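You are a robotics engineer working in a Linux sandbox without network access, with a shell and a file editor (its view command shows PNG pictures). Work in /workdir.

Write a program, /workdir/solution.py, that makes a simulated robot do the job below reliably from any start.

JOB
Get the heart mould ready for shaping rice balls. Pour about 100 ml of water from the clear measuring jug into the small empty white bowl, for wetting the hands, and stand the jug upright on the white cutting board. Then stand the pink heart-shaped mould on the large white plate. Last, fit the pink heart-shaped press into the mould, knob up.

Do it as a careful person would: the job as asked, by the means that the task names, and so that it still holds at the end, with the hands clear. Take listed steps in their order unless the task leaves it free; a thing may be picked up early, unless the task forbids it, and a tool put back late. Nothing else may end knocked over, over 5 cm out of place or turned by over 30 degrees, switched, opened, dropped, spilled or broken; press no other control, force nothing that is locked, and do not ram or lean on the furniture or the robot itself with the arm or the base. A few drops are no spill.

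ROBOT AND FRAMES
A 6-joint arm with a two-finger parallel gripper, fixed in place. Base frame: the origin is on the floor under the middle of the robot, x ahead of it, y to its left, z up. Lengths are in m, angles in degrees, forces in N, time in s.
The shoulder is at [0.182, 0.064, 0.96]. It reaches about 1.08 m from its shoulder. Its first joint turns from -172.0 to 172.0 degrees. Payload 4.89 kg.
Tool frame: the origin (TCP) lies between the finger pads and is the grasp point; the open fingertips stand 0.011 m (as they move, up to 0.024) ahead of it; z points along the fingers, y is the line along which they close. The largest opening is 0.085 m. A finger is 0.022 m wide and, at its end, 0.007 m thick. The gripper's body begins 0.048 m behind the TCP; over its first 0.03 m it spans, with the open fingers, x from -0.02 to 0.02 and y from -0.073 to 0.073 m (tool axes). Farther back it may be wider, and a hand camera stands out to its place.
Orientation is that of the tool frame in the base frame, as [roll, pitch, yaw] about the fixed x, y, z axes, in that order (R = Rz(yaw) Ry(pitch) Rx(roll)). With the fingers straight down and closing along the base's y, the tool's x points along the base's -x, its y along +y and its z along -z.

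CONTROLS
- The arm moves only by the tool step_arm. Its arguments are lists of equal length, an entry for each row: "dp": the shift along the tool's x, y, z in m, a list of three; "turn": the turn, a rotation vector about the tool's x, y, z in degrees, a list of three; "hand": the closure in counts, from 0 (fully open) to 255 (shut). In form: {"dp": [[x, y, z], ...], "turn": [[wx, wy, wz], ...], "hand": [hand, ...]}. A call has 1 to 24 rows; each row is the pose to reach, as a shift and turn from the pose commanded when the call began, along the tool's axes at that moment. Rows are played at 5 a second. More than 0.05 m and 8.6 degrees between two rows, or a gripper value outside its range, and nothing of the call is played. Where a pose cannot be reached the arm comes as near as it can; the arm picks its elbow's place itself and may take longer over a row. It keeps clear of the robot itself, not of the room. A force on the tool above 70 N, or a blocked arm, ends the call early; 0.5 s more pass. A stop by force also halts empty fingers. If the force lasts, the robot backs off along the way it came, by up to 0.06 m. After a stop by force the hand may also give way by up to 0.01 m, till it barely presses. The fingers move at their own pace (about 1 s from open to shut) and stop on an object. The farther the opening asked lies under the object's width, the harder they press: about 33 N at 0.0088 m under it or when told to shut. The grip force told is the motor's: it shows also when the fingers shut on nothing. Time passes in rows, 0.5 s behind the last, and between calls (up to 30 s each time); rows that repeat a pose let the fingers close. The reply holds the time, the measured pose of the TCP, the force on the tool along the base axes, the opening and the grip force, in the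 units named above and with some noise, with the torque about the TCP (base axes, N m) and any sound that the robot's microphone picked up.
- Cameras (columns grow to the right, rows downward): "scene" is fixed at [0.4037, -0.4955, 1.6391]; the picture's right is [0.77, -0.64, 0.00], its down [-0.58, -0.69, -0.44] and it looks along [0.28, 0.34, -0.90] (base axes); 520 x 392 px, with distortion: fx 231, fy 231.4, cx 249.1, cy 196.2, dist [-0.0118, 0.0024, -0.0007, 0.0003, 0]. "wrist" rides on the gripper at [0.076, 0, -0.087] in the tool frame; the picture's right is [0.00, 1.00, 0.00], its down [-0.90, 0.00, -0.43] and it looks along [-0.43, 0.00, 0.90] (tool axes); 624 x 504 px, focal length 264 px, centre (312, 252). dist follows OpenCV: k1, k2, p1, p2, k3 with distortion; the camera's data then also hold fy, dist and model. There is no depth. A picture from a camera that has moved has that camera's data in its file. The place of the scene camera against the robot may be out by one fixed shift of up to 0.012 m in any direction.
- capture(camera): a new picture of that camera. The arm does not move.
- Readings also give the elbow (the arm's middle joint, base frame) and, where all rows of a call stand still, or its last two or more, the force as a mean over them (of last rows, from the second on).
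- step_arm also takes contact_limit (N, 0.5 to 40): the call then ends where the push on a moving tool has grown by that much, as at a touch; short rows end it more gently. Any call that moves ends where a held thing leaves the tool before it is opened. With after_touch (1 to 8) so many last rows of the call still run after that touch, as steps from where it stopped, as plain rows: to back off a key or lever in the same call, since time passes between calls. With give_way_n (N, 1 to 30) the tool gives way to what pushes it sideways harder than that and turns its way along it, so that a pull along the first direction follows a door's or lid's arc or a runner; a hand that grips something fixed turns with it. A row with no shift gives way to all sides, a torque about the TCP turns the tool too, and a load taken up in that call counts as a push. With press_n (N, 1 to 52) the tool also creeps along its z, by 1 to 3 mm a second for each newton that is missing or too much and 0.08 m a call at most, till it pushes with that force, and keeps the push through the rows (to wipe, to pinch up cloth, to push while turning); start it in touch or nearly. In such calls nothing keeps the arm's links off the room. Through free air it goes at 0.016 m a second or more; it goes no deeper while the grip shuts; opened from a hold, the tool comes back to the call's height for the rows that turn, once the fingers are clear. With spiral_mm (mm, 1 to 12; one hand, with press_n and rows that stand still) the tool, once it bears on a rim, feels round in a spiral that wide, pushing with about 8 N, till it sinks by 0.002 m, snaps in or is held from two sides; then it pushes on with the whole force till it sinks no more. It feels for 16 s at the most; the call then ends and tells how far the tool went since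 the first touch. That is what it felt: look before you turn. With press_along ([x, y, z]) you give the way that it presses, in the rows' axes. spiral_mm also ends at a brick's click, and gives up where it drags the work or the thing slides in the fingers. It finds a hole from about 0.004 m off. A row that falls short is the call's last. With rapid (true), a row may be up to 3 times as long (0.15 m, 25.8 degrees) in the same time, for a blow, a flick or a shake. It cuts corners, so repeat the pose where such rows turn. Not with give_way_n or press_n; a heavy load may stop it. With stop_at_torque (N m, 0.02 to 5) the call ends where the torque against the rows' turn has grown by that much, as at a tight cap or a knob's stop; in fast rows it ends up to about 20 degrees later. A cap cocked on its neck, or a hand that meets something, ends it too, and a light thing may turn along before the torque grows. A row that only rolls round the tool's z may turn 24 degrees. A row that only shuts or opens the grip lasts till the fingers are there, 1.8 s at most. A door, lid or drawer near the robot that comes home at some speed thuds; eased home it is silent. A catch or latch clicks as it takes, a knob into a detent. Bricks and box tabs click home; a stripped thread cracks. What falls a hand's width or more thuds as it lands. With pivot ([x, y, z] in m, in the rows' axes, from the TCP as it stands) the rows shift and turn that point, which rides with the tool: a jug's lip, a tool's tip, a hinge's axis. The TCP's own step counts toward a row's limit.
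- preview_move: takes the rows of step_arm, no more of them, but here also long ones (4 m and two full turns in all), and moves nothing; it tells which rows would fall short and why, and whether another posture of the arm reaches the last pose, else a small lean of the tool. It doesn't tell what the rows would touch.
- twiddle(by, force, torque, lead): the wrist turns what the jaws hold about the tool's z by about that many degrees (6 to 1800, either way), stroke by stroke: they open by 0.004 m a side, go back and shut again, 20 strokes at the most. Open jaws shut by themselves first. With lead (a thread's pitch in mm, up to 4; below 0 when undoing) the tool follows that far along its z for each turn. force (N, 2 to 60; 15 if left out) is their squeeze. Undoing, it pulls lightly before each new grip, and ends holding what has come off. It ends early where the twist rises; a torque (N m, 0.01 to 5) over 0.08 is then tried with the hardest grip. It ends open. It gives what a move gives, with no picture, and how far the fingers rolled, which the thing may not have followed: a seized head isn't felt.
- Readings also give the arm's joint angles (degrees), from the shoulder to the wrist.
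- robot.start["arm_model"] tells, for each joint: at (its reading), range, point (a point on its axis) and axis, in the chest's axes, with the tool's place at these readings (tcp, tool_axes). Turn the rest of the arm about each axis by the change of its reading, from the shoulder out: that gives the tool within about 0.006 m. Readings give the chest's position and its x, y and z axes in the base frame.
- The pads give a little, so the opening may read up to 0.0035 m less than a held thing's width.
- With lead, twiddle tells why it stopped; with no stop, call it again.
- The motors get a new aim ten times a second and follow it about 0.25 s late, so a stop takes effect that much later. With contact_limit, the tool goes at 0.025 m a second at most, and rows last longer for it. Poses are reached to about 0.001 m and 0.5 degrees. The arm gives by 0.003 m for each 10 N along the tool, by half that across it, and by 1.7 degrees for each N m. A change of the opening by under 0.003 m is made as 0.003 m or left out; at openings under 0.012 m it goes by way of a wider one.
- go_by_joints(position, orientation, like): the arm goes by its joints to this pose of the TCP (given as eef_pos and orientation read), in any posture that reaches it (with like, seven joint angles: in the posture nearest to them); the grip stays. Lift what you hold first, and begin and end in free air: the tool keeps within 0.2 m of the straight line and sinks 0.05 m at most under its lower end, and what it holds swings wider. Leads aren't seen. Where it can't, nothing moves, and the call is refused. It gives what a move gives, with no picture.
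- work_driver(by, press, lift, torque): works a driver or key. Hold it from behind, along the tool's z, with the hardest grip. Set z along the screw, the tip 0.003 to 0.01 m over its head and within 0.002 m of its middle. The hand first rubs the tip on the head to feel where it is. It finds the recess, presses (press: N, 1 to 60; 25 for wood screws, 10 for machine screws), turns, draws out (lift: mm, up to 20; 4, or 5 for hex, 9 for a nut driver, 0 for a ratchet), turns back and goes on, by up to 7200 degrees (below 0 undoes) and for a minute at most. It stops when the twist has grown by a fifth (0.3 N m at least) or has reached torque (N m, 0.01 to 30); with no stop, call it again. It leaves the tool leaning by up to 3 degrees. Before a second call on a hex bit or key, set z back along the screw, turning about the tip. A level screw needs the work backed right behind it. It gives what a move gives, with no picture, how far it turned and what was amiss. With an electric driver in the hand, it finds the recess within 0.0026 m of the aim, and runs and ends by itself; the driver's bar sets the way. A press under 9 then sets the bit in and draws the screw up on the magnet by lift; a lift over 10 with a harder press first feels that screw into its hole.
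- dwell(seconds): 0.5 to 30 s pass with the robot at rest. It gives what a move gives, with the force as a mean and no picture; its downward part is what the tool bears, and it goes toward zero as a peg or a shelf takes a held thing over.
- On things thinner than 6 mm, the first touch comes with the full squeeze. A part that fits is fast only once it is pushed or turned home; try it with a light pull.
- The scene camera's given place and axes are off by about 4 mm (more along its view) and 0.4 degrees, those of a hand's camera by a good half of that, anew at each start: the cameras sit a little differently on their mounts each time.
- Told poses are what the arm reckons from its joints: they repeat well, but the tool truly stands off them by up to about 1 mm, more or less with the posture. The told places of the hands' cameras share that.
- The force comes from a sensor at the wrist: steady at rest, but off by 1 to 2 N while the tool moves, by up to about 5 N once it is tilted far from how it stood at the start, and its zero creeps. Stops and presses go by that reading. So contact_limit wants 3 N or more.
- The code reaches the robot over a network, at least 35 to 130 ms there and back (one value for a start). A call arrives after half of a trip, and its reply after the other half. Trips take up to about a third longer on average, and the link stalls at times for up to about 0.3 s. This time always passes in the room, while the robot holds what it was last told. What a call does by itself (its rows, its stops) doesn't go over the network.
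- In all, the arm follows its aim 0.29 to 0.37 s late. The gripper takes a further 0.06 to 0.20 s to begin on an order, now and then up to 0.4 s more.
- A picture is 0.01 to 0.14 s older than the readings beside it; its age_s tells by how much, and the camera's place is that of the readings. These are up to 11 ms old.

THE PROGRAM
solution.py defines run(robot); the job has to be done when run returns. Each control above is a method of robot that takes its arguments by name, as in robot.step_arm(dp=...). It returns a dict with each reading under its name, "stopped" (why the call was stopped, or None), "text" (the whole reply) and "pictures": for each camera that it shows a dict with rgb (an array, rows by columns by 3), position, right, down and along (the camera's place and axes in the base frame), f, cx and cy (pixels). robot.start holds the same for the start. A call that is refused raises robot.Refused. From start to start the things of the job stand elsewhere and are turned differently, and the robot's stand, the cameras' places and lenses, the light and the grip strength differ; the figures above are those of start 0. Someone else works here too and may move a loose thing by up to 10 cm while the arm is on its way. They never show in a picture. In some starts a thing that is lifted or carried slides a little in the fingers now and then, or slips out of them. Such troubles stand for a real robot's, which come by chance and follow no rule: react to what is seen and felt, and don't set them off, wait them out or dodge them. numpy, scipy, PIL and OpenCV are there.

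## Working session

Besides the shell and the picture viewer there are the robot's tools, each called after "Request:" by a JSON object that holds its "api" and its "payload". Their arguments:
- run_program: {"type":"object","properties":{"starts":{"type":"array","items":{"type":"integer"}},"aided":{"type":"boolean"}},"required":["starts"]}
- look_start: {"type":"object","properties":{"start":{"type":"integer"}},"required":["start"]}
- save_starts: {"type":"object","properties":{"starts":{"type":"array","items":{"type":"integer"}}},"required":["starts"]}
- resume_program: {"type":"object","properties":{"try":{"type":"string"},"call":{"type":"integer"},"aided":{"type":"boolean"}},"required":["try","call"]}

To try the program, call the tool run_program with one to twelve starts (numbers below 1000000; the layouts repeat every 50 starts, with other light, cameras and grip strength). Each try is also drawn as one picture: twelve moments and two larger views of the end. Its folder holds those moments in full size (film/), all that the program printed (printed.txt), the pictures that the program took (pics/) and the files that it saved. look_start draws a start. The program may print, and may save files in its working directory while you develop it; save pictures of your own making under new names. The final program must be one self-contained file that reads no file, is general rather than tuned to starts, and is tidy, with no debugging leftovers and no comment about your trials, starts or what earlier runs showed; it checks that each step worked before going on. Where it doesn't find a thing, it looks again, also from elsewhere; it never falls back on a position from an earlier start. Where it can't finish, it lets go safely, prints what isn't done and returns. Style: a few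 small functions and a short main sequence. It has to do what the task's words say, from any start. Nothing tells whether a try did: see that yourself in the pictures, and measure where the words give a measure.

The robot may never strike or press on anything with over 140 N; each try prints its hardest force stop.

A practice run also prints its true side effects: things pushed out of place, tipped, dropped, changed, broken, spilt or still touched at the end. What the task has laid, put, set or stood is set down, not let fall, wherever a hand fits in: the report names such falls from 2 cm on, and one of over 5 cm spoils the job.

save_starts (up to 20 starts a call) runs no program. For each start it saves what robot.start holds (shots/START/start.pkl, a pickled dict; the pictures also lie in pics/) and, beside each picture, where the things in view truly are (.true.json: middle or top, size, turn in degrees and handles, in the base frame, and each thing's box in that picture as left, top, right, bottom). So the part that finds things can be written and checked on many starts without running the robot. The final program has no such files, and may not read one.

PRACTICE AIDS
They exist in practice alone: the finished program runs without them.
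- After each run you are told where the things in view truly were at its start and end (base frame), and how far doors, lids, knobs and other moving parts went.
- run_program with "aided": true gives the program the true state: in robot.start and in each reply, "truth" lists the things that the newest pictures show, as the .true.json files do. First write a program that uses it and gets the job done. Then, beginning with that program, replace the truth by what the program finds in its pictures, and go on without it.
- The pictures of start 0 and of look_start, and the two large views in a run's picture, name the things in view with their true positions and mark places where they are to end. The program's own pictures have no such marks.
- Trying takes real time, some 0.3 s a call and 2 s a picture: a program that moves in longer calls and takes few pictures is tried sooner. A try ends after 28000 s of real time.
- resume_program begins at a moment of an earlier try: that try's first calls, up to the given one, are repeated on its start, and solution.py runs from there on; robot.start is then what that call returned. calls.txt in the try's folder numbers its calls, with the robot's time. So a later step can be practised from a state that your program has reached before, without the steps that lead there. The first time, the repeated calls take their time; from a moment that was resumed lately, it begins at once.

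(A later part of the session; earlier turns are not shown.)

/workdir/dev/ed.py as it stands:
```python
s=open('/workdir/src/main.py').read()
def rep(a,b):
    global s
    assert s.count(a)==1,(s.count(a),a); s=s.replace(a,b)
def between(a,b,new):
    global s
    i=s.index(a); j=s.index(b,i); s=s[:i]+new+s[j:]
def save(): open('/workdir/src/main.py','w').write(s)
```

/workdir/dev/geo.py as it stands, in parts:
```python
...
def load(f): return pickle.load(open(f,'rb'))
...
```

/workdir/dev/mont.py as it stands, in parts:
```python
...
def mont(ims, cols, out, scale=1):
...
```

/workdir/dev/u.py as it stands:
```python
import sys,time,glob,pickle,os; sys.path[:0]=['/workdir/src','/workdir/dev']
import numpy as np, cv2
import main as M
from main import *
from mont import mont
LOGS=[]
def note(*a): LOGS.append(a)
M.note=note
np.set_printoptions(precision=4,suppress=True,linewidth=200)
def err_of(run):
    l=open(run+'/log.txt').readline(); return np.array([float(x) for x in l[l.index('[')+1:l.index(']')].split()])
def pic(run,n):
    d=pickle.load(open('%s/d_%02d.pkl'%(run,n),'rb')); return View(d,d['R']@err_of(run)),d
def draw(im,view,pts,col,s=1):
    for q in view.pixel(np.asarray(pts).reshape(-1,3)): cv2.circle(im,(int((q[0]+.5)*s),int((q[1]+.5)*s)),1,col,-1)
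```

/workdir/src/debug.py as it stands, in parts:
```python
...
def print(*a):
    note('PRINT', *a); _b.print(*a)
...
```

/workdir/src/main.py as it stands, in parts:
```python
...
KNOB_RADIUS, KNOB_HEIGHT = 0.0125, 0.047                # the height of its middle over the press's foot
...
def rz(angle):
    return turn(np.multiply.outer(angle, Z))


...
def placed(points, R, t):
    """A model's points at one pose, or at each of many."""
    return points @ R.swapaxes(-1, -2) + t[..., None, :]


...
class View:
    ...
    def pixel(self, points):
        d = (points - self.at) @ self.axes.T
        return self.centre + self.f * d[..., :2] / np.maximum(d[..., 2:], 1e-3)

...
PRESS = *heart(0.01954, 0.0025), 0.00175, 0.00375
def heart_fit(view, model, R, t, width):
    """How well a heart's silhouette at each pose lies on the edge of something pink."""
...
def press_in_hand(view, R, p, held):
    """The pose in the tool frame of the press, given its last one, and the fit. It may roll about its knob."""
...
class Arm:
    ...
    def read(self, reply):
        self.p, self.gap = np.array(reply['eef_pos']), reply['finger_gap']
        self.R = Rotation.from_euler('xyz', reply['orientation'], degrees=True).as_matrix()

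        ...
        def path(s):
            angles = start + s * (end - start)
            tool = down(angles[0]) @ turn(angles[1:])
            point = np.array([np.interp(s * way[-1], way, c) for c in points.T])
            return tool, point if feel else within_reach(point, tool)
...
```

```bash
cd /workdir && grep -n -E "level|bowl water|POURED|tip|jug held" runs/024_start59/log.txt; echo ---; cat runs/024_start60/log.txt | tail -40; echo ---; tail -45 runs/024_start63/log.txt; cat build.py; cat src/debug.py
```

```text
18:  33.0 c15 p5 level [ 0.5089 -0.343   0.0226  0.0512] 0.449
20:  35.5 c17 p6 jug held [ 0.5393  0.231   0.144   0.3655 -0.057   2.2568] 0.480
21:  35.5 c17 p6 POURED 0 tilt 0 water 134.893
22:  41.5 c20 p7 jug held [0.5558 0.3137 0.3036 0.4815 0.0849 2.1984] 0.692
23:  45.5 c22 p8 jug held [0.3373 0.4862 0.2972 0.5203 0.1015 2.4928] 0.659
24:  47.1 c24 p9 jug held [0.3923 0.4612 0.3282 0.5188 0.1356 2.4876] 0.647
26:  55.0 c28 p10 jug held [ 0.5384  0.1712  0.1955  0.7437 -0.1345  1.1282] 0.489
27:  55.0 c30 p12 bowl water [ 0.4778 -0.0594  0.0297] 0.750
28:  55.0 c30 p12 POURED 99.350 tilt 73.440 water 184.244
---
 113.1 c59 p25 board [ 0.7667  0.1309 91.4495] 0.998
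 119.0 c61 p25   stopped stopped in row 15: the force on the tool changed b [0.7622, 0.0741, 1.0453] [0.1, 0.6, -1.8] 0.003
 119.0 c61 p25 set down [-0.      0.0002 -0.0006]
 123.8 c65 p26 jug [  0.7644   0.1314 -66.3942] 0.459
 123.8 c65 p26 STEP stand_mould
 127.7 c67 p27 best [0.4064 0.4167 0.9   ] 52.734 1.000
 132.3 c70 p28 in place 0.892
 135.3 c72 p29 in place 0.939
 137.6 c73 p29 gap 0.003
 139.5 c74 p29 route [0.431  0.2694 0.5827 0.1595] 0.067 2
 147.6 c77 p30 rim 0.100 [ 0.7185 -0.3264] 0.380
 152.3 c79 p30   stopped stopped in row 12: the force on the tool changed b [0.7081, -0.3437, 0.9458] [0.2, -0.3, 0.7] 0.003
 152.3 c79 p30 set down [0.0003 0.0004 0.0098]
 158.6 c84 p31 best [ 0.7223 -0.3221  0.906 ] 20.549 1.000
 158.6 c84 p31 rim 0.100 [ 0.7192 -0.3245] 0.909
 158.6 c84 p31 STEP fit_press
 160.4 c86 p32 best [ 0.7219 -0.3222  0.906 ] 20.783 1.000
 160.4 c86 p32 mould floor 0.009
 160.4 c86 p32 rim 0.100 [ 0.7192 -0.3251] 0.920
 165.6 c88 p33 best [0.5387 0.3408 0.9   ] -68.554 0.441
 165.6 c88 p33 best [0.53  0.337 0.9  ] -68.693 0.999
 165.6 c88 p33 knob [ 0.0003 -0.0007  0.047 ] 0.961
 173.2 c91 p34 in place 0.842
 176.2 c93 p35 in place 0.876
 178.4 c94 p35 gap 0.027
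 180.2 c95 p35 route [ 0.6197  0.0211  0.8    -0.243 ] 0.029 0
 187.8 c98 p36 press held [ 0.3027 -0.4618  0.4198 -3.1596 -0.1348  1.1825] 0.778
 187.8 c98 p36 best [ 0.7214 -0.3232  0.906 ] 20.747 1.000
 187.8 c98 p36 rim 0.100 [ 0.7189 -0.3268] 0.708
 193.9 c100 p36   stopped stopped in row 11: the force on the tool changed b [0.719, -0.3208, 1.0011] [-0.7, -0.3, -0.9] 0.026
 193.9 c100 p36 inserted [0.0002 0.0008 0.0329]
 197.1 c103 p37 press held [-4.8122 -0.3968  2.2416 -2.6416 -0.1157 -0.9515] 0.795
 197.1 c103 p37 best [ 0.7208 -0.3224  0.906 ] 20.280 1.000
 197.1 c103 p37 rim 0.100 [ 0.7186 -0.3264] 0.712
 207.2 c106 p37   stopped stopped in row 12: the force on the tool changed b [0.7195, -0.3207, 0.9672] [0.0, 0.3, -0.2] 0.026
 207.2 c106 p37 inserted [ 0.0003 -0.0006  0.0012]
 214.2 c111 p38 best [ 0.7212 -0.3218  0.906 ] 20.263 1.000
 214.2 c111 p38 mould floor 0.218
 214.2 c111 p38 knob [-0.0002  0.0005  0.047 ] 1.262
 214.2 c111 p38 PRINT Done, with about 103 ml in the bowl.
---
 128.5 c73 p26 best [ 0.7616 -0.2986  0.906 ] -156.483 1.000
 128.5 c73 p26 mould floor 0.003
 128.5 c73 p26 rim 0.100 [ 0.7637 -0.3011] 0.988
 135.1 c75 p27 best [0.5923 0.5358 0.9   ] -35.030 0.444
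 135.1 c75 p27 best [0.5868 0.5284 0.9   ] -34.500 0.994
 135.1 c75 p27 knob [0.0014 0.0017 0.047 ] 1.124
 141.3 c78 p28 in place 0.971
 145.1 c80 p29 in place 0.817
 147.2 c81 p29 gap 0.027
 148.7 c82 p29 route [ 0.649  -0.0076  0.6537 -0.4616] 0.030 0
 159.1 c85 p30 press held [-2.9432 -3.3317 18.9791 -0.7812 -0.2219 -4.0029] 0.584
 159.1 c85 p30 best [ 0.7608 -0.2984  0.906 ] -156.290 0.999
 159.1 c85 p30 rim 0.100 [ 0.7626 -0.3008] 0.773
 161.9 c87 p31 press held [-1.4812 -0.214   0.3501  1.9851 -0.0088  0.9195] 0.577
 161.9 c87 p31 best [ 0.7605 -0.2985  0.906 ] -156.311 0.856
 161.9 c87 p31 rim 0.100 [ 0.7634 -0.3007] 0.827
 164.5 c89 p32 press held [-3.0752 -3.3909 18.9967 -0.7723 -0.2601 -3.8654] 0.587
 164.5 c89 p32 best [ 0.7608 -0.2987  0.906 ] -156.327 0.999
 164.5 c89 p32 rim 0.100 [ 0.763  -0.3018] 0.748
 167.4 c91 p33 press held [-1.4273  0.3651 -0.0076  1.5042 -0.0054  1.2872] 0.562
 167.4 c91 p33 best [ 0.8377 -0.3333  0.906 ] -27.278 0.670
 167.4 c91 p33 PRINT fit_press: the press or the mould is not seen well
 170.8 c93 p33 route [ 0.8    -0.4125  0.7165 -0.4194] 0.030 6
 180.4 c96 p33   stopped stopped in row 13: the force on the tool changed b [0.4783, -0.2166, 0.9622] [-0.4, -0.2, 0.8] 0.027
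 180.4 c96 p33 set down [ 0.0003 -0.0008  0.0052]
 183.7 c98 p33 STEP fit_press
 187.7 c101 p34 best [ 0.7615 -0.2988  0.906 ] -156.395 1.000
 187.7 c101 p34 mould floor 0.002
 187.7 c101 p34 rim 0.100 [ 0.7632 -0.3006] 0.984
 190.4 c103 p35 best [ 0.4814 -0.2214  0.9   ] -145.831 0.452
 190.4 c103 p35 best [ 0.4764 -0.2137  0.9   ] -146.412 0.999
 190.4 c103 p35 knob [ 0.0019 -0.001   0.047 ] 1.011
 194.1 c106 p36 in place 0.908
 197.0 c108 p37 in place 0.684
 199.1 c109 p37 gap 0.026
 200.7 c110 p37 route [ 0.7091 -0.4132  0.77   -0.4122] 0.035 0
 204.9 c112 p38 press held [-0.8016 -0.2202 -0.6609  0.0608  0.035   0.54  ] 0.698
 204.9 c112 p38 best [ 0.761  -0.2985  0.906 ] -156.310 1.000
 204.9 c112 p38 rim 0.100 [ 0.7627 -0.3007] 0.747
 214.1 c115 p38   stopped stopped in row 13: the force on the tool changed b [0.7617, -0.2985, 0.9678] [0.4, 0.0, 1.1] 0.026
 214.1 c115 p38 inserted [ 0.0005 -0.      0.0003]
 221.0 c120 p39 best [ 0.7618 -0.2977  0.906 ] -156.901 1.000
 221.0 c120 p39 mould floor 0.232
 221.0 c120 p39 knob [ 0.001  -0.0001  0.047 ] 1.263
 221.0 c120 p39 PRINT Done, with about 105 ml in the bowl.
import sys,re,pickle
s=open('src/main.py').read()
if len(sys.argv)>1 and sys.argv[1]=='final':
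    s=re.sub(r'(?m)^ *note\(.*\n','',s)
else:
    s+=open('src/debug.py').read()
    if len(sys.argv)>1:
        plan=[]
        for a in sys.argv[1:]:
            n,thing,kind,value=a.split(':')
            plan.append((list(pickle.load(open('shots/%s/start.pkl'%n,'rb'))['eef_pos']),thing,kind,float(value)))
        s+='\n_PLAN = %r\n'%plan+open('src/inject.py').read()
open('solution.py','w').write(s); compile(s,'solution.py','exec'); print(len(s.split('\n')),'lines')


# ---- development wrapper
import pickle as _pk, builtins as _b, traceback as _tb
_LOG = open('log.txt', 'w', buffering=1); _S = dict(t=0, n=0, calls=0, truth={})
np.set_printoptions(precision=4, suppress=True, linewidth=250)
def note(*a):
    _LOG.write('%6.1f c%d p%d ' % (_S['t'], _S['calls'], _S['n'] - 1) + ' '.join('%.3f' % x if isinstance(x, (float, np.floating)) else str(x) for x in a) + '\n')
def print(*a):
    note('PRINT', *a); _b.print(*a)
class _Robot:
    def __init__(s, robot): s.r = robot; s.start = robot.start; s.Refused = robot.Refused
    def truth(s, r):
        for t in r.get('truth') or []:
            o = _S['truth'].get(t['name']); _S['truth'][t['name']] = t
    def step_arm(s, **k):
        r = s.r.step_arm(**k); _S['t'] = r['t']; _S['calls'] += 1; _S['last'] = r; s.truth(r)
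        if r['stopped']: note('  stopped', r['stopped'][:50], r['eef_pos'], r['wrist_force'], r['finger_gap'])
        for l in r['text'].split('\n'):
            if 'reach' in l or 'sound' in l or 'hear' in l: note('  !', l[:150])
        return r
    def dwell(s, **k):
        r = s.r.dwell(**k); _S['t'] = r['t']; _S['calls'] += 1; return r
    def capture(s, **k):
        r = s.r.capture(**k); _S['calls'] += 1; s.truth(r); d = dict(r['pictures']['wrist']); l = _S['last']
        d.update(all=dict(_S['truth']), tcp=np.array(l['eef_pos']), R=Rotation.from_euler('xyz', l['orientation'], degrees=True).as_matrix(), gap=l['finger_gap'])
        j = _S['truth'].get('measuring jug')
        if j and j.get('tilt', 0) > 40: note('  true tilt', j['tilt'])
        _pk.dump(d, open('d_%02d.pkl' % _S['n'], 'wb')); _S['n'] += 1
        return r
_run = run
def run(robot):
    try: _run(_Robot(robot))
    except Exception:
        print(_tb.format_exc())
```

```bash
cd /workdir && cat dev/mont.py; cat > /tmp/a.py <<'E'
import sys; sys.path.insert(0,'dev')
from u import *
ims=[]
for n in (29,30,31,33):
    v,d=pic('runs/024_start63',n); ims.append(d['rgb'][:,:,::-1].copy())
cv2.imwrite('view/a.png',np.vstack([np.hstack(ims[:2]),np.hstack(ims[2:])]))
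E
python /tmp/a.py
```

```text
import sys, cv2, numpy as np
def mont(ims, cols, out, scale=1):
    ims=[cv2.resize(i,None,fx=scale,fy=scale,interpolation=cv2.INTER_CUBIC) if scale!=1 else i for i in ims]
    h=max(i.shape[0] for i in ims); w=max(i.shape[1] for i in ims)
    rows=(len(ims)+cols-1)//cols
    M=np.zeros((rows*h,cols*w,3),np.uint8)
    for k,i in enumerate(ims):
        if i.ndim==2: i=cv2.cvtColor(i,cv2.COLOR_GRAY2BGR)
        M[k//cols*h:k//cols*h+i.shape[0],k%cols*w:k%cols*w+i.shape[1]]=i
    cv2.imwrite(out,M)
if __name__=='__main__':
    out=sys.argv[1]; cols=int(sys.argv[2]); sc=float(sys.argv[3])
    mont([cv2.imread(f) for f in sys.argv[4:]],cols,out,sc)
```

View /workdir/view/a.png

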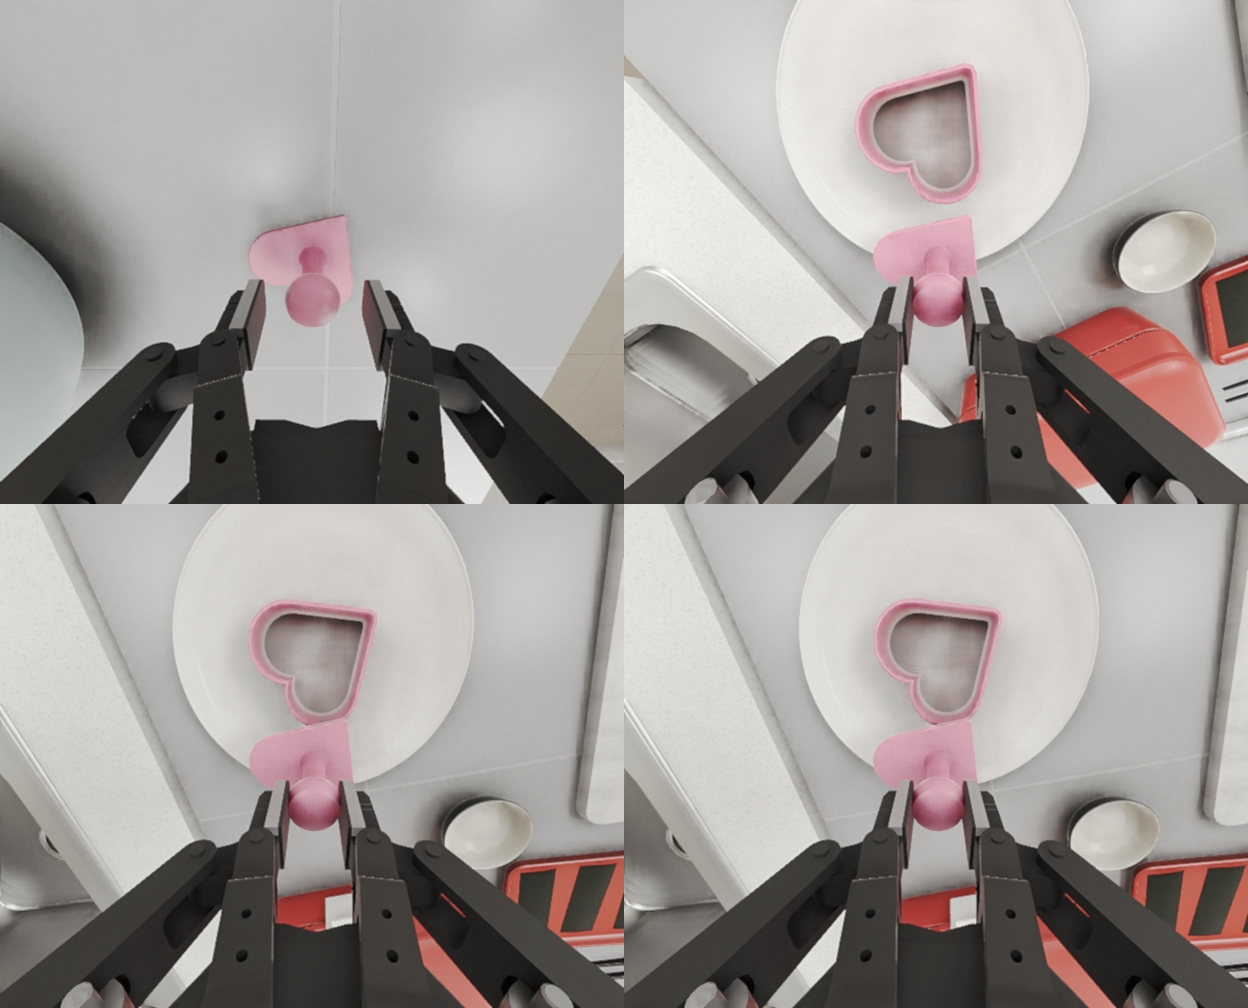

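```bash
cd /workdir && export OMP_NUM_THREADS=1 && grep -n -E "best|knob" runs/024_start63/log.txt | head -20; cat > /tmp/a.py <<'E'
import sys; sys.path.insert(0,'dev')
from u import *
run='runs/024_start63'
v,d=pic(run,29)
foot=np.array([0.5868,0.5284,0.9]); ang=-34.5
knob=foot+[0,0,0.047]
R,p=d['R'],d['tcp']
held=(R.T@rz(ang),R.T@(foot-p))
print(held)
ims=[]
for n in (30,31):
    v,d=pic(run,n); R,p=d['R'],d['tcp']
    h,fit=press_in_hand(v,R,p,held); print(LOGS[-1])
    im=cv2.resize(np.dstack([(v.pink*1200).clip(0,255)]*2+[np.maximum((v.pink*1200).clip(0,255),(1-v.free)*90)]).astype(np.uint8),None,fx=4,fy=4)
    for hh,col in ((held,(0,255,0)),(h,(255,0,255))):
        draw(im,v,placed(PRESS[0],R@hh[0],R@hh[1]+p),col,4)
        print([heart_fit(v,PRESS,(R@hh[0])[None],(R@hh[1]+p)[None],w)[0] for w in (0.8,2.5,3)])
    ims.append(im[750:1400,900:1550])
mont(ims,2,'view/a.png')
E
python /tmp/a.py
```

```text
7:   8.5 c6 p2 best [0.5719 0.1349 0.9   ] -82.914 0.999
8:   8.5 c6 p2 best [0.5719 0.1349 0.9   ] -82.914 0.999
9:   8.5 c6 p2 best [0.5886 0.5288 0.9   ] -24.675 0.889
42:  98.7 c55 p21 best [0.5731 0.1347 0.9   ] -83.071 0.999
50: 126.8 c71 p25 best [ 0.7615 -0.2986  0.906 ] -156.242 1.000
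53: 128.5 c73 p26 best [ 0.7616 -0.2986  0.906 ] -156.483 1.000
56: 135.1 c75 p27 best [0.5923 0.5358 0.9   ] -35.030 0.444
57: 135.1 c75 p27 best [0.5868 0.5284 0.9   ] -34.500 0.994
58: 135.1 c75 p27 knob [0.0014 0.0017 0.047 ] 1.124
64: 159.1 c85 p30 best [ 0.7608 -0.2984  0.906 ] -156.290 0.999
67: 161.9 c87 p31 best [ 0.7605 -0.2985  0.906 ] -156.311 0.856
70: 164.5 c89 p32 best [ 0.7608 -0.2987  0.906 ] -156.327 0.999
73: 167.4 c91 p33 best [ 0.8377 -0.3333  0.906 ] -27.278 0.670
79: 187.7 c101 p34 best [ 0.7615 -0.2988  0.906 ] -156.395 1.000
82: 190.4 c103 p35 best [ 0.4814 -0.2214  0.9   ] -145.831 0.452
83: 190.4 c103 p35 best [ 0.4764 -0.2137  0.9   ] -146.412 0.999
84: 190.4 c103 p35 knob [ 0.0019 -0.001   0.047 ] 1.011
90: 204.9 c112 p38 best [ 0.761  -0.2985  0.906 ] -156.310 1.000
94: 221.0 c120 p39 best [ 0.7618 -0.2977  0.906 ] -156.901 1.000
96: 221.0 c120 p39 knob [ 0.001  -0.0001  0.047 ] 1.263
(array([[ 0.5606, -0.828 , -0.0052],
       [-0.8281, -0.5606, -0.0035],
       [-0.    ,  0.0063, -1.    ]]), array([0.0018, 0.0001, 0.0617]))
('press held', array([-1.2002, -1.2347,  7.7573, -2.44  , -0.0303,  3.965 ]), np.float64(0.603178161716819))
[np.float32(0.116484426), np.float32(0.6073617), np.float32(0.6452373)]
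[np.float32(0.21515001), np.float32(0.61426306), np.float32(0.6297847)]
('press held', array([-1.9145, -0.3826,  0.489 ,  0.5107,  0.0288,  0.3066]), np.float64(0.5751601696582653))
[np.float32(0.122151464), np.float32(0.5845644), np.float32(0.5760897)]
[np.float32(0.26290208), np.float32(0.57550853), np.float32(0.5551859)]
```

View /workdir/view/a.png

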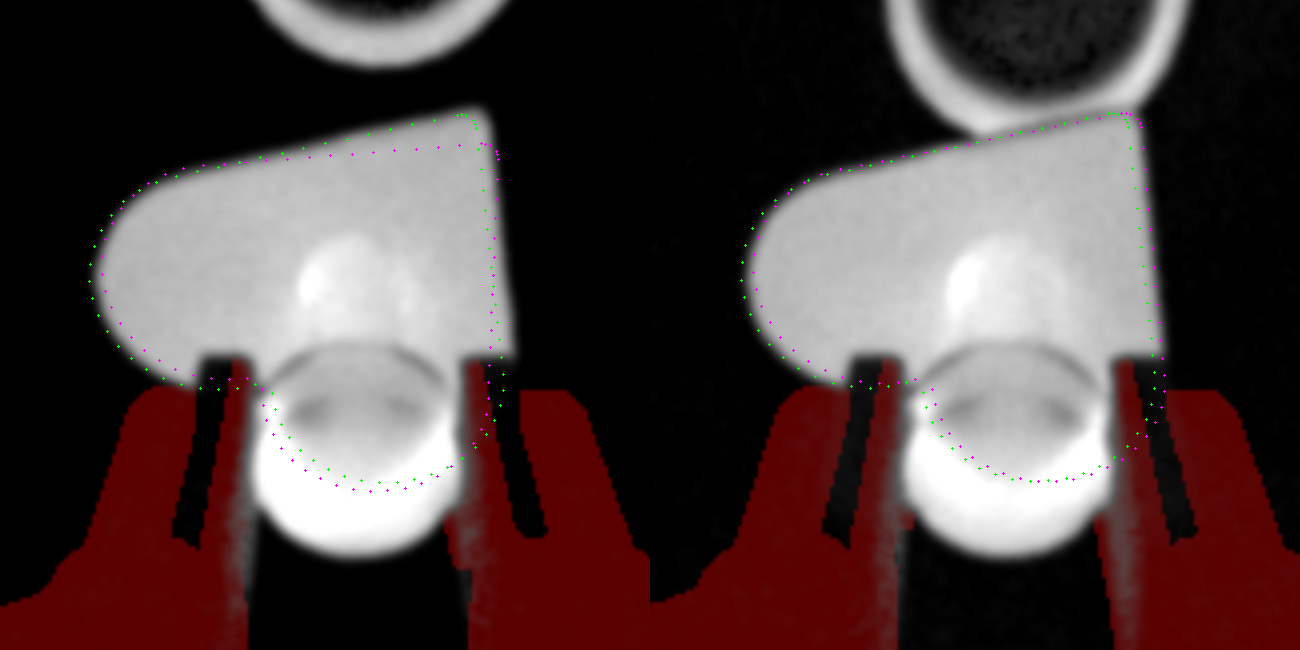

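```bash
cd /workdir && export OMP_NUM_THREADS=1 && ls runs | sed 's/_start.*//' | uniq -c | tail -12; cat > /tmp/ds.py <<'E'
import sys,re; sys.path.insert(0,'dev')
from u import *
def nums(s): return [float(x) for x in re.findall(r'-?\d+\.?\d*(?:e-?\d+)?',s)]
def dataset(runs):
    out=[]
    for run in runs:
        L=open(run+'/log.txt').read().split('\n'); best=None; knob=None; held=None
        for l in L:
            if len(l.split())<4: continue
            try: n=int(l.split()[2][1:])
            except: continue
            if ' best ' in l and 'None' not in l: best=nums(l.split(' best ')[1])
            if ' knob ' in l: knob=best
            if ' right ' in l: knob=None
            if ' gap ' in l and knob and float(l.split()[-1])>0.019:
                d=pickle.load(open('%s/d_%02d.pkl'%(run,n),'rb')); R,p=d['R'],d['tcp']
                held=(R.T@rz(knob[3]),R.T@(np.array(knob[:3])-p))
            if 'press held' in l and held: out.append((run,n,held,nums(l.split('press held')[1])))
    return out
if __name__=='__main__':
    D=dataset(sorted(sum((glob.glob('runs/%s_*'%r) for r in ('018','019','020','024')),[])))
    print(len(D)); pickle.dump(D,open('/tmp/D.pkl','wb'))
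    for r,n,h,c in D: print(r[5:],n,np.round(c,1)[:6],c[6])
E
python /tmp/ds.py
```

```text
      1 013
      1 014
      1 015
      4 016
     12 017
      4 018
     12 019
     12 020
      8 021
      8 022
      6 023
     12 024
17
024_start50 30 [-0.4 -0.4  0.1 -0.3 -0.   0.4] 0.755
024_start51 30 [ 2.  -0.5  0.3  0.  -0.   1.8] 0.733
024_start52 30 [-1.1 -0.7 -0.5 -1.5  0.1  0.4] 0.737
024_start53 35 [-2.1 -1.2  2.9 -0.8 -0.  -0.4] 0.751
024_start54 33 [-1.1  0.1 -1.9 -0.5 -0.   0.5] 0.667
024_start56 34 [-0.   0.8 -0.3 -1.3  0.1  1.7] 0.684
024_start58 30 [ 0.3  0.2  0.3  0.3 -0.2  1.2] 0.783
024_start59 24 [ 2.1 -0.   0.8  0.7 -0.   1.9] 0.745
024_start60 36 [ 0.3 -0.5  0.4 -3.2 -0.1  1.2] 0.778
024_start60 37 [-4.8 -0.4  2.2 -2.6 -0.1 -1. ] 0.795
024_start62 30 [-12.1  -0.1   0.7  -1.4  -0.1  -0.5] 0.635
024_start63 30 [-2.9 -3.3 19.  -0.8 -0.2 -4. ] 0.584
024_start63 31 [-1.5 -0.2  0.4  2.  -0.   0.9] 0.577
024_start63 32 [-3.1 -3.4 19.  -0.8 -0.3 -3.9] 0.587
024_start63 33 [-1.4  0.4 -0.   1.5 -0.   1.3] 0.562
024_start63 38 [-0.8 -0.2 -0.7  0.1  0.   0.5] 0.698
024_start64 36 [-1.8 -1.1 -0.1 -1.3 -0.   0.9] 0.703
```

```bash
cd /workdir && ls runs/020* -d; r=$(ls -d runs/020* | head -1); ls $r | head -50 | tr '\n' ' '; tail -22 $r/log.txt
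```

```text
runs/020_start1
runs/020_start15
runs/020_start17
runs/020_start18
runs/020_start19
runs/020_start21
runs/020_start22
runs/020_start23
runs/020_start24
runs/020_start25
runs/020_start28
runs/020_start29
calls.txt d_00.pkl d_01.pkl d_02.pkl d_03.pkl d_04.pkl d_05.pkl d_06.pkl d_07.pkl d_08.pkl d_09.pkl d_10.pkl d_11.pkl d_12.pkl d_13.pkl d_14.pkl d_15.pkl d_16.pkl d_17.pkl d_18.pkl d_19.pkl d_20.pkl d_21.pkl d_22.pkl d_23.pkl d_24.pkl d_25.pkl d_26.pkl d_27.pkl d_28.pkl d_29.pkl d_30.pkl d_31.pkl film film.png log.txt pics printed.txt solution.py  118.6 c66 p24   stopped stopped in row 14: the force on the tool changed b [0.7868, -0.3633, 0.9358] [0.5, -0.5, 1.3] 0.003
 118.6 c66 p24 set down [-0.0003 -0.0007 -0.0002]
 127.1 c71 p25 best [ 0.795 -0.34   0.906] -72.255 0.999
 127.1 c71 p25 rim 0.100 [ 0.7955 -0.3361] 0.985
 127.1 c71 p25 STEP fit_press
 128.8 c73 p26 best [ 0.7951 -0.3399  0.906 ] -72.044 0.999
 128.8 c73 p26 mould floor 0.013
 128.8 c73 p26 rim 0.100 [ 0.7961 -0.3363] 0.986
 134.5 c75 p27 best [0.5584 0.3673 0.9   ] 71.324 0.959
 138.6 c78 p28 in place 0.587
 141.5 c80 p29 in place 0.698
 143.7 c81 p29 gap 0.027
 145.2 c82 p29 route [ 0.4286 -0.1215  0.7263 -0.4414] 0.035 0
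 154.5 c85 p30 press held [ 1.3399 -0.0917  0.7538 -0.7621 -0.0348  1.5512] 0.747
 154.5 c85 p30 best [ 0.7946 -0.3393  0.906 ] -71.978 0.999
 154.5 c85 p30 rim 0.100 [ 0.7964 -0.3378] 0.743
 164.4 c88 p30   stopped stopped in row 12: the force on the tool changed b [0.7936, -0.3392, 0.9683] [1.2, 0.4, 1.3] 0.027
 164.4 c88 p30 inserted [-0.0005 -0.0005 -0.0002]
 171.8 c93 p31 best [ 0.7949 -0.3403  0.906 ] -72.346 0.999
 171.8 c93 p31 mould floor 0.235
 171.8 c93 p31 knob [-0.0005  0.0001] 1.184
 171.8 c93 p31 PRINT Done, with about 96 ml in the bowl.
```

```bash
cd /workdir && export OMP_NUM_THREADS=1 && sed -i "s/if ' knob ' in l: knob=best/if ' in place ' in l: knob=best/; s/('018','019','020','024')/('017','018','019','020','024')/" /tmp/ds.py && python /tmp/ds.py | wc -l; cat > /tmp/b.py <<'E'
import sys; sys.path.insert(0,'dev')
from u import *
D=pickle.load(open('/tmp/D.pkl','rb'))
def new(view,R,p,held):
    knob = (held[1] + KNOB_HEIGHT * held[0][:, 2]) * [1, 0, 1]
    (left,top),(right,_)=view.pixel(p+R@knob+np.array([[0,-0.021,0.016],[0,0.021,0.016]])@R.T).round().astype(int)
    return knob,left,top,right
ims=[]
for r,n,h,c in D[::5]:
    v,d=pic(r,n); R,p=d['R'],d['tcp']
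    knob,l,t,rr=new(v,R,p,h); print(knob,l,t,rr)
    im=cv2.resize(d['rgb'][:,:,::-1],None,fx=2,fy=2)
    cv2.rectangle(im,(2*l,2*t),(2*rr,1000),(0,255,0),1)
    draw(im,v,placed(PRESS[0],R@h[0],R@h[1]+p),(255,0,0),2)
    ims.append(im[380:700,460:790])
mont(ims,4,'view/a.png')
E
python /tmp/b.py
```

```text
45
[ 0.0009 -0.      0.0136] 270 283 351
[-0.0004 -0.      0.0139] 271 285 354
[0.0003 0.     0.0141] 272 285 352
[0.0006 0.     0.0141] 270 283 351
[-0.001  -0.      0.0139] 275 286 354
[0.0016 0.     0.0146] 274 285 355
[ 0.0008 -0.      0.0138] 271 287 354
[-0.0013 -0.      0.0142] 270 287 349
[ 0.0016 -0.      0.0147] 273 282 352
```

View /workdir/view/a.png

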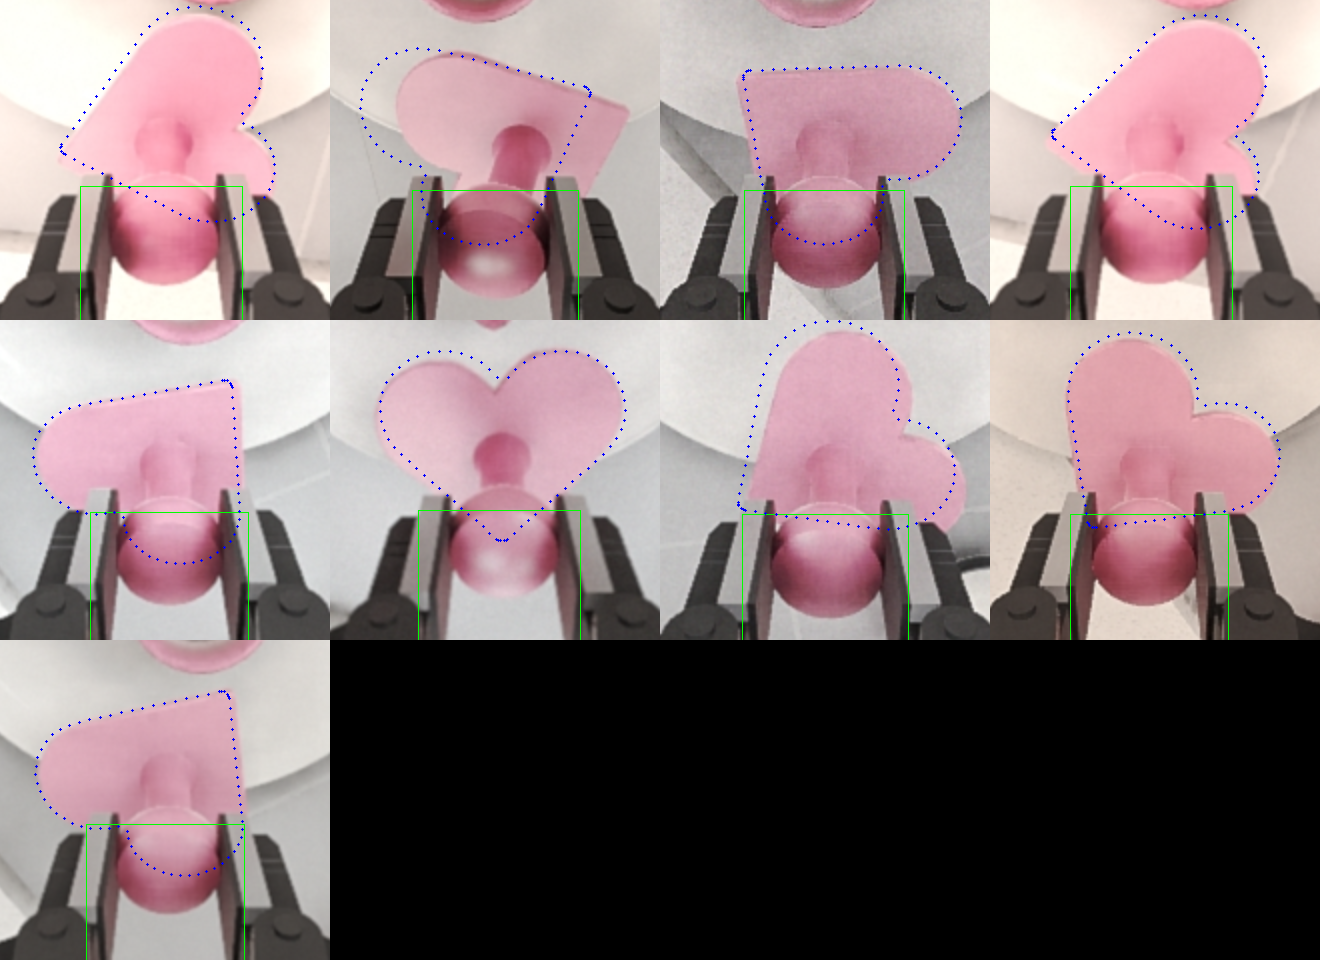

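```bash
cd /workdir && export OMP_NUM_THREADS=1 && cp src/main.py /tmp/main_024.py && python - <<'E'
import sys; sys.path.insert(0,'dev')
from ed import *
rep("""    knob = (held[1] + KNOB_HEIGHT * held[0][:, 2]) * [1, 0, 1]
""","""    knob = (held[1] + KNOB_HEIGHT * held[0][:, 2]) * [1, 0, 1]
    (left, tips), (right, _) = view.pixel(placed(np.array([[0.01, -0.02, 0.014], [0.01, 0.02, 0.014]]), R, p))
    view.free[int(tips):, int(left):int(right)] = 0
""")
save()
E
cat > /tmp/b.py <<'E'
import sys; sys.path.insert(0,'dev')
from u import *
D=pickle.load(open('/tmp/D.pkl','rb'))
ims=[]
for r,n,h,c in D:
    v,d=pic(r,n); R,p=d['R'],d['tcp']
    hh,fit=press_in_hand(v,R,p,h); c2=LOGS[-1][1]
    print(r[5:],n,np.round(c,1)[:6],c[6],'|',np.round(c2,1),'%.2f'%fit,'fine %.2f'%heart_fit(v,PRESS,(R@hh[0])[None],(R@hh[1]+p)[None],0.8)[0])
    im=d['rgb'][:,:,::-1].copy(); im[v.free<0.5]//=2
    im=cv2.resize(im,None,fx=2,fy=2)
    draw(im,v,placed(PRESS[0],R@hh[0],R@hh[1]+p),(255,0,0),2)
    ims.append(im[380:640,460:790])
mont(ims[-16:],4,'view/a.png')
E
python /tmp/b.py
```

```text
019_start1 33 [ 1.8 -0.2  0.3 -0.9  0.   1.2] 0.752 | [ 1.3 -0.3  0.4 -2.6  0.1  1.6] 0.97 fine 0.40
019_start12 26 [ 0.7  0.5  0.5 -0.7 -0.1  1.7] 0.773 | [-0.1 -0.4 -0.4 -0.4 -0.1  1.3] 0.97 fine 0.46
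019_start13 26 [-0.5 -0.5  0.5  0.5  0.2  1.6] 0.719 | [-0.9  0.2 -0.7  0.7  0.1  0.9] 0.97 fine 0.45
019_start16 26 [ 2.  -0.5  3.7  1.4 -0.   0.5] 0.782 | [ 1.7 -0.6  4.6  1.3  0.1  0.6] 0.95 fine 0.42
019_start16 27 [ 5.8 -0.6  4.3  1.4 -0.  -1. ] 0.692 | [ 5.6  0.1  4.9  0.3 -0.  -0.7] 0.96 fine 0.41
019_start18 30 [-12.2  -0.3   1.3  -0.2   0.1  -1.9] 0.927 | [-11.8  -0.4   1.2  -0.9  -0.1  -1.5] 0.99 fine 0.42
019_start20 34 [ 3.5 -0.5  1.  -0.4 -0.2  0.1] 0.759 | [ 3.5 -0.7  0.6 -0.4 -0.2 -0.2] 0.97 fine 0.49
019_start27 26 [-3.4 -0.8 -0.  -0.2 -0.  -0.9] 0.715 | [-2.9 -1.1 -0.3  0.3 -0.  -1.4] 0.97 fine 0.44
019_start28 33 [ 4.4  0.8 -1.1 -0.6  0.   0.6] 0.84 | [ 3.5  0.  -1.3  0.4  0.1  0.2] 0.98 fine 0.41
019_start28 34 [ 8.4 -0.8 -1.6  0.7 -0.  -0.6] 0.873 | [ 7.4 -0.2 -1.8  0.5  0.  -0.7] 0.98 fine 0.40
019_start5 26 [ 0.9 -0.6 -0.5  0.7 -0.1  0.8] 0.847 | [ 0.8 -0.4 -0.4  0.4 -0.1 -0.1] 0.95 fine 0.47
019_start6 26 [ 3.1 -0.6  5.4  0.3  0.1  0.1] 0.787 | [ 3.  -0.9  5.1 -0.5  0.1 -0.2] 0.97 fine 0.45
019_start61 30 [-1.9  0.5  0.3 -0.1 -0.2 -0.5] 0.746 | [-1.6 -0.4 -0.1  0.2 -0.1 -0.8] 0.97 fine 0.47
019_start61 31 [-1.9  0.5  0.2 -0.1 -0.2 -0.5] 0.746 | [-1.9  0.2 -0.3 -0.4 -0.2 -1. ] 0.98 fine 0.46
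019_start9 32 [ 2.4  0.5 -0.  -1.6 -0.   1.9] 0.665 | [ 2.2 -0.4 -0.  -1.  -0.2  1.9] 0.97 fine 0.38
020_start1 30 [ 1.3 -0.1  0.8 -0.8 -0.   1.6] 0.747 | [ 1.  -0.2  0.5 -1.9  0.1  1.1] 1.00 fine 0.46
020_start15 30 [-3.  -0.2  0.9 -1.5 -0.  -0.3] 0.668 | [-3.8 -0.9 -0.4 -1.8 -0.2 -0.4] 1.00 fine 0.49
020_start17 33 [ 4.6 -0.1  4.   0.8 -0.  -0.8] 0.831 | [ 3.4  0.3  3.4  0.3  0.1 -0.7] 0.97 fine 0.42
020_start18 44 [-1.7  1.4  0.1 -1.4  0.1  0.6] 0.954 | [-1.4 -0.2  0.7 -1.4 -0.1  1. ] 1.00 fine 0.41
020_start19 30 [-0.1  0.5 -0.3  0.2 -0.   1.4] 0.693 | [ 0.6  0.2  0.  -0.8 -0.1  1.5] 1.00 fine 0.44
020_start21 35 [-0.5 -0.4  1.7 -0.9  0.1  1.2] 0.735 | [-0.4  0.3  0.4  0.3  0.   1.5] 0.96 fine 0.44
020_start22 41 [-0.9 -0.7  0.2  0.2  0.1 -0. ] 0.705 | [-1.4  0.4 -1.2  0.2  0.1  0.1] 0.98 fine 0.48
020_start23 33 [-1.2 -0.7  0.3  0.   0.1 -0.1] 0.744 | [-0.6 -0.6  0.3  0.7  0.1  0.2] 0.97 fine 0.45
020_start24 30 [ 0.7 -0.3 -0.1 -1.5 -0.1  1.6] 0.855 | [ 1.8 -0.8  0.2 -0.2 -0.   0.6] 0.96 fine 0.45
020_start25 33 [ 1.5  0.4 -0.2 -1.6 -0.   0.4] 0.858 | [ 1.4  0.1  0.5 -1.2 -0.   0.3] 0.98 fine 0.45
020_start28 33 [ 0.   0.  -4.7 -0.5  0.   1.5] 0.783 | [-1.1 -0.  -5.7 -0.9  0.   1.4] 0.99 fine 0.42
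020_start29 30 [-1.2 -0.4 -0.9 -0.3 -0.  -0.7] 0.686 | [-0.7  0.2 -0.5 -0.5  0.1  0.3] 0.98 fine 0.48
024_start50 30 [-0.4 -0.4  0.1 -0.3 -0.   0.4] 0.755 | [-0.1 -0.5 -0.3 -1.2  0.   1. ] 1.00 fine 0.52
024_start51 30 [ 2.  -0.5  0.3  0.  -0.   1.8] 0.733 | [ 2.3 -1.1  0.6 -0.6 -0.   1.3] 0.99 fine 0.47
024_start52 30 [-1.1 -0.7 -0.5 -1.5  0.1  0.4] 0.737 | [-0.7 -1.4  0.1 -1.  -0.1  0.6] 0.97 fine 0.48
024_start53 35 [-2.1 -1.2  2.9 -0.8 -0.  -0.4] 0.751 | [-2.1 -1.8  2.4 -1.2  0.2 -0.9] 0.94 fine 0.43
024_start54 33 [-1.1  0.1 -1.9 -0.5 -0.   0.5] 0.667 | [-0.9 -0.  -1.4 -0.2  0.   0.4] 0.99 fine 0.47
024_start56 34 [-0.   0.8 -0.3 -1.3  0.1  1.7] 0.684 | [-0.2  0.1 -0.7 -0.4  0.1  1. ] 0.98 fine 0.45
024_start58 30 [ 0.3  0.2  0.3  0.3 -0.2  1.2] 0.783 | [-0.3 -0.2  0.1 -0.2 -0.1  1.2] 0.97 fine 0.45
024_start59 24 [ 2.1 -0.   0.8  0.7 -0.   1.9] 0.745 | [ 2.9 -1.2  1.   1.7 -0.1  1.8] 0.99 fine 0.49
024_start60 36 [ 0.3 -0.5  0.4 -3.2 -0.1  1.2] 0.778 | [ 1.9 -1.6  0.5 -0.9 -0.1  0.4] 0.97 fine 0.47
024_start60 37 [-4.8 -0.4  2.2 -2.6 -0.1 -1. ] 0.795 | [-3.8 -1.4  2.2 -1.1 -0.2 -1.4] 1.00 fine 0.49
024_start62 30 [-12.1  -0.1   0.7  -1.4  -0.1  -0.5] 0.635 | [-11.6   0.2   1.1  -1.4  -0.2  -0.7] 1.00 fine 0.46
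024_start63 30 [-2.9 -3.3 19.  -0.8 -0.2 -4. ] 0.584 | [-2.2  0.2 -1.7  1.2 -0.  -0.1] 0.95 fine 0.42
024_start63 31 [-1.5 -0.2  0.4  2.  -0.   0.9] 0.577 | [-2.   0.2  0.4  0.1 -0.   0.5] 0.89 fine 0.37
024_start63 32 [-3.1 -3.4 19.  -0.8 -0.3 -3.9] 0.587 | [-1.5  0.3 -0.9  0.7  0.2  0.3] 0.98 fine 0.43
024_start63 33 [-1.4  0.4 -0.   1.5 -0.   1.3] 0.562 | [-1.9  0.2  0.4  0.1 -0.   0.3] 0.89 fine 0.37
024_start63 38 [-0.8 -0.2 -0.7  0.1  0.   0.5] 0.698 | [-1.8  0.  -0.4 -0.5  0.1  0.1] 0.98 fine 0.45
024_start64 36 [-1.8 -1.1 -0.1 -1.3 -0.   0.9] 0.703 | [-1.2 -1.4 -0.3  0.3 -0.1  0.9] 0.98 fine 0.49
```

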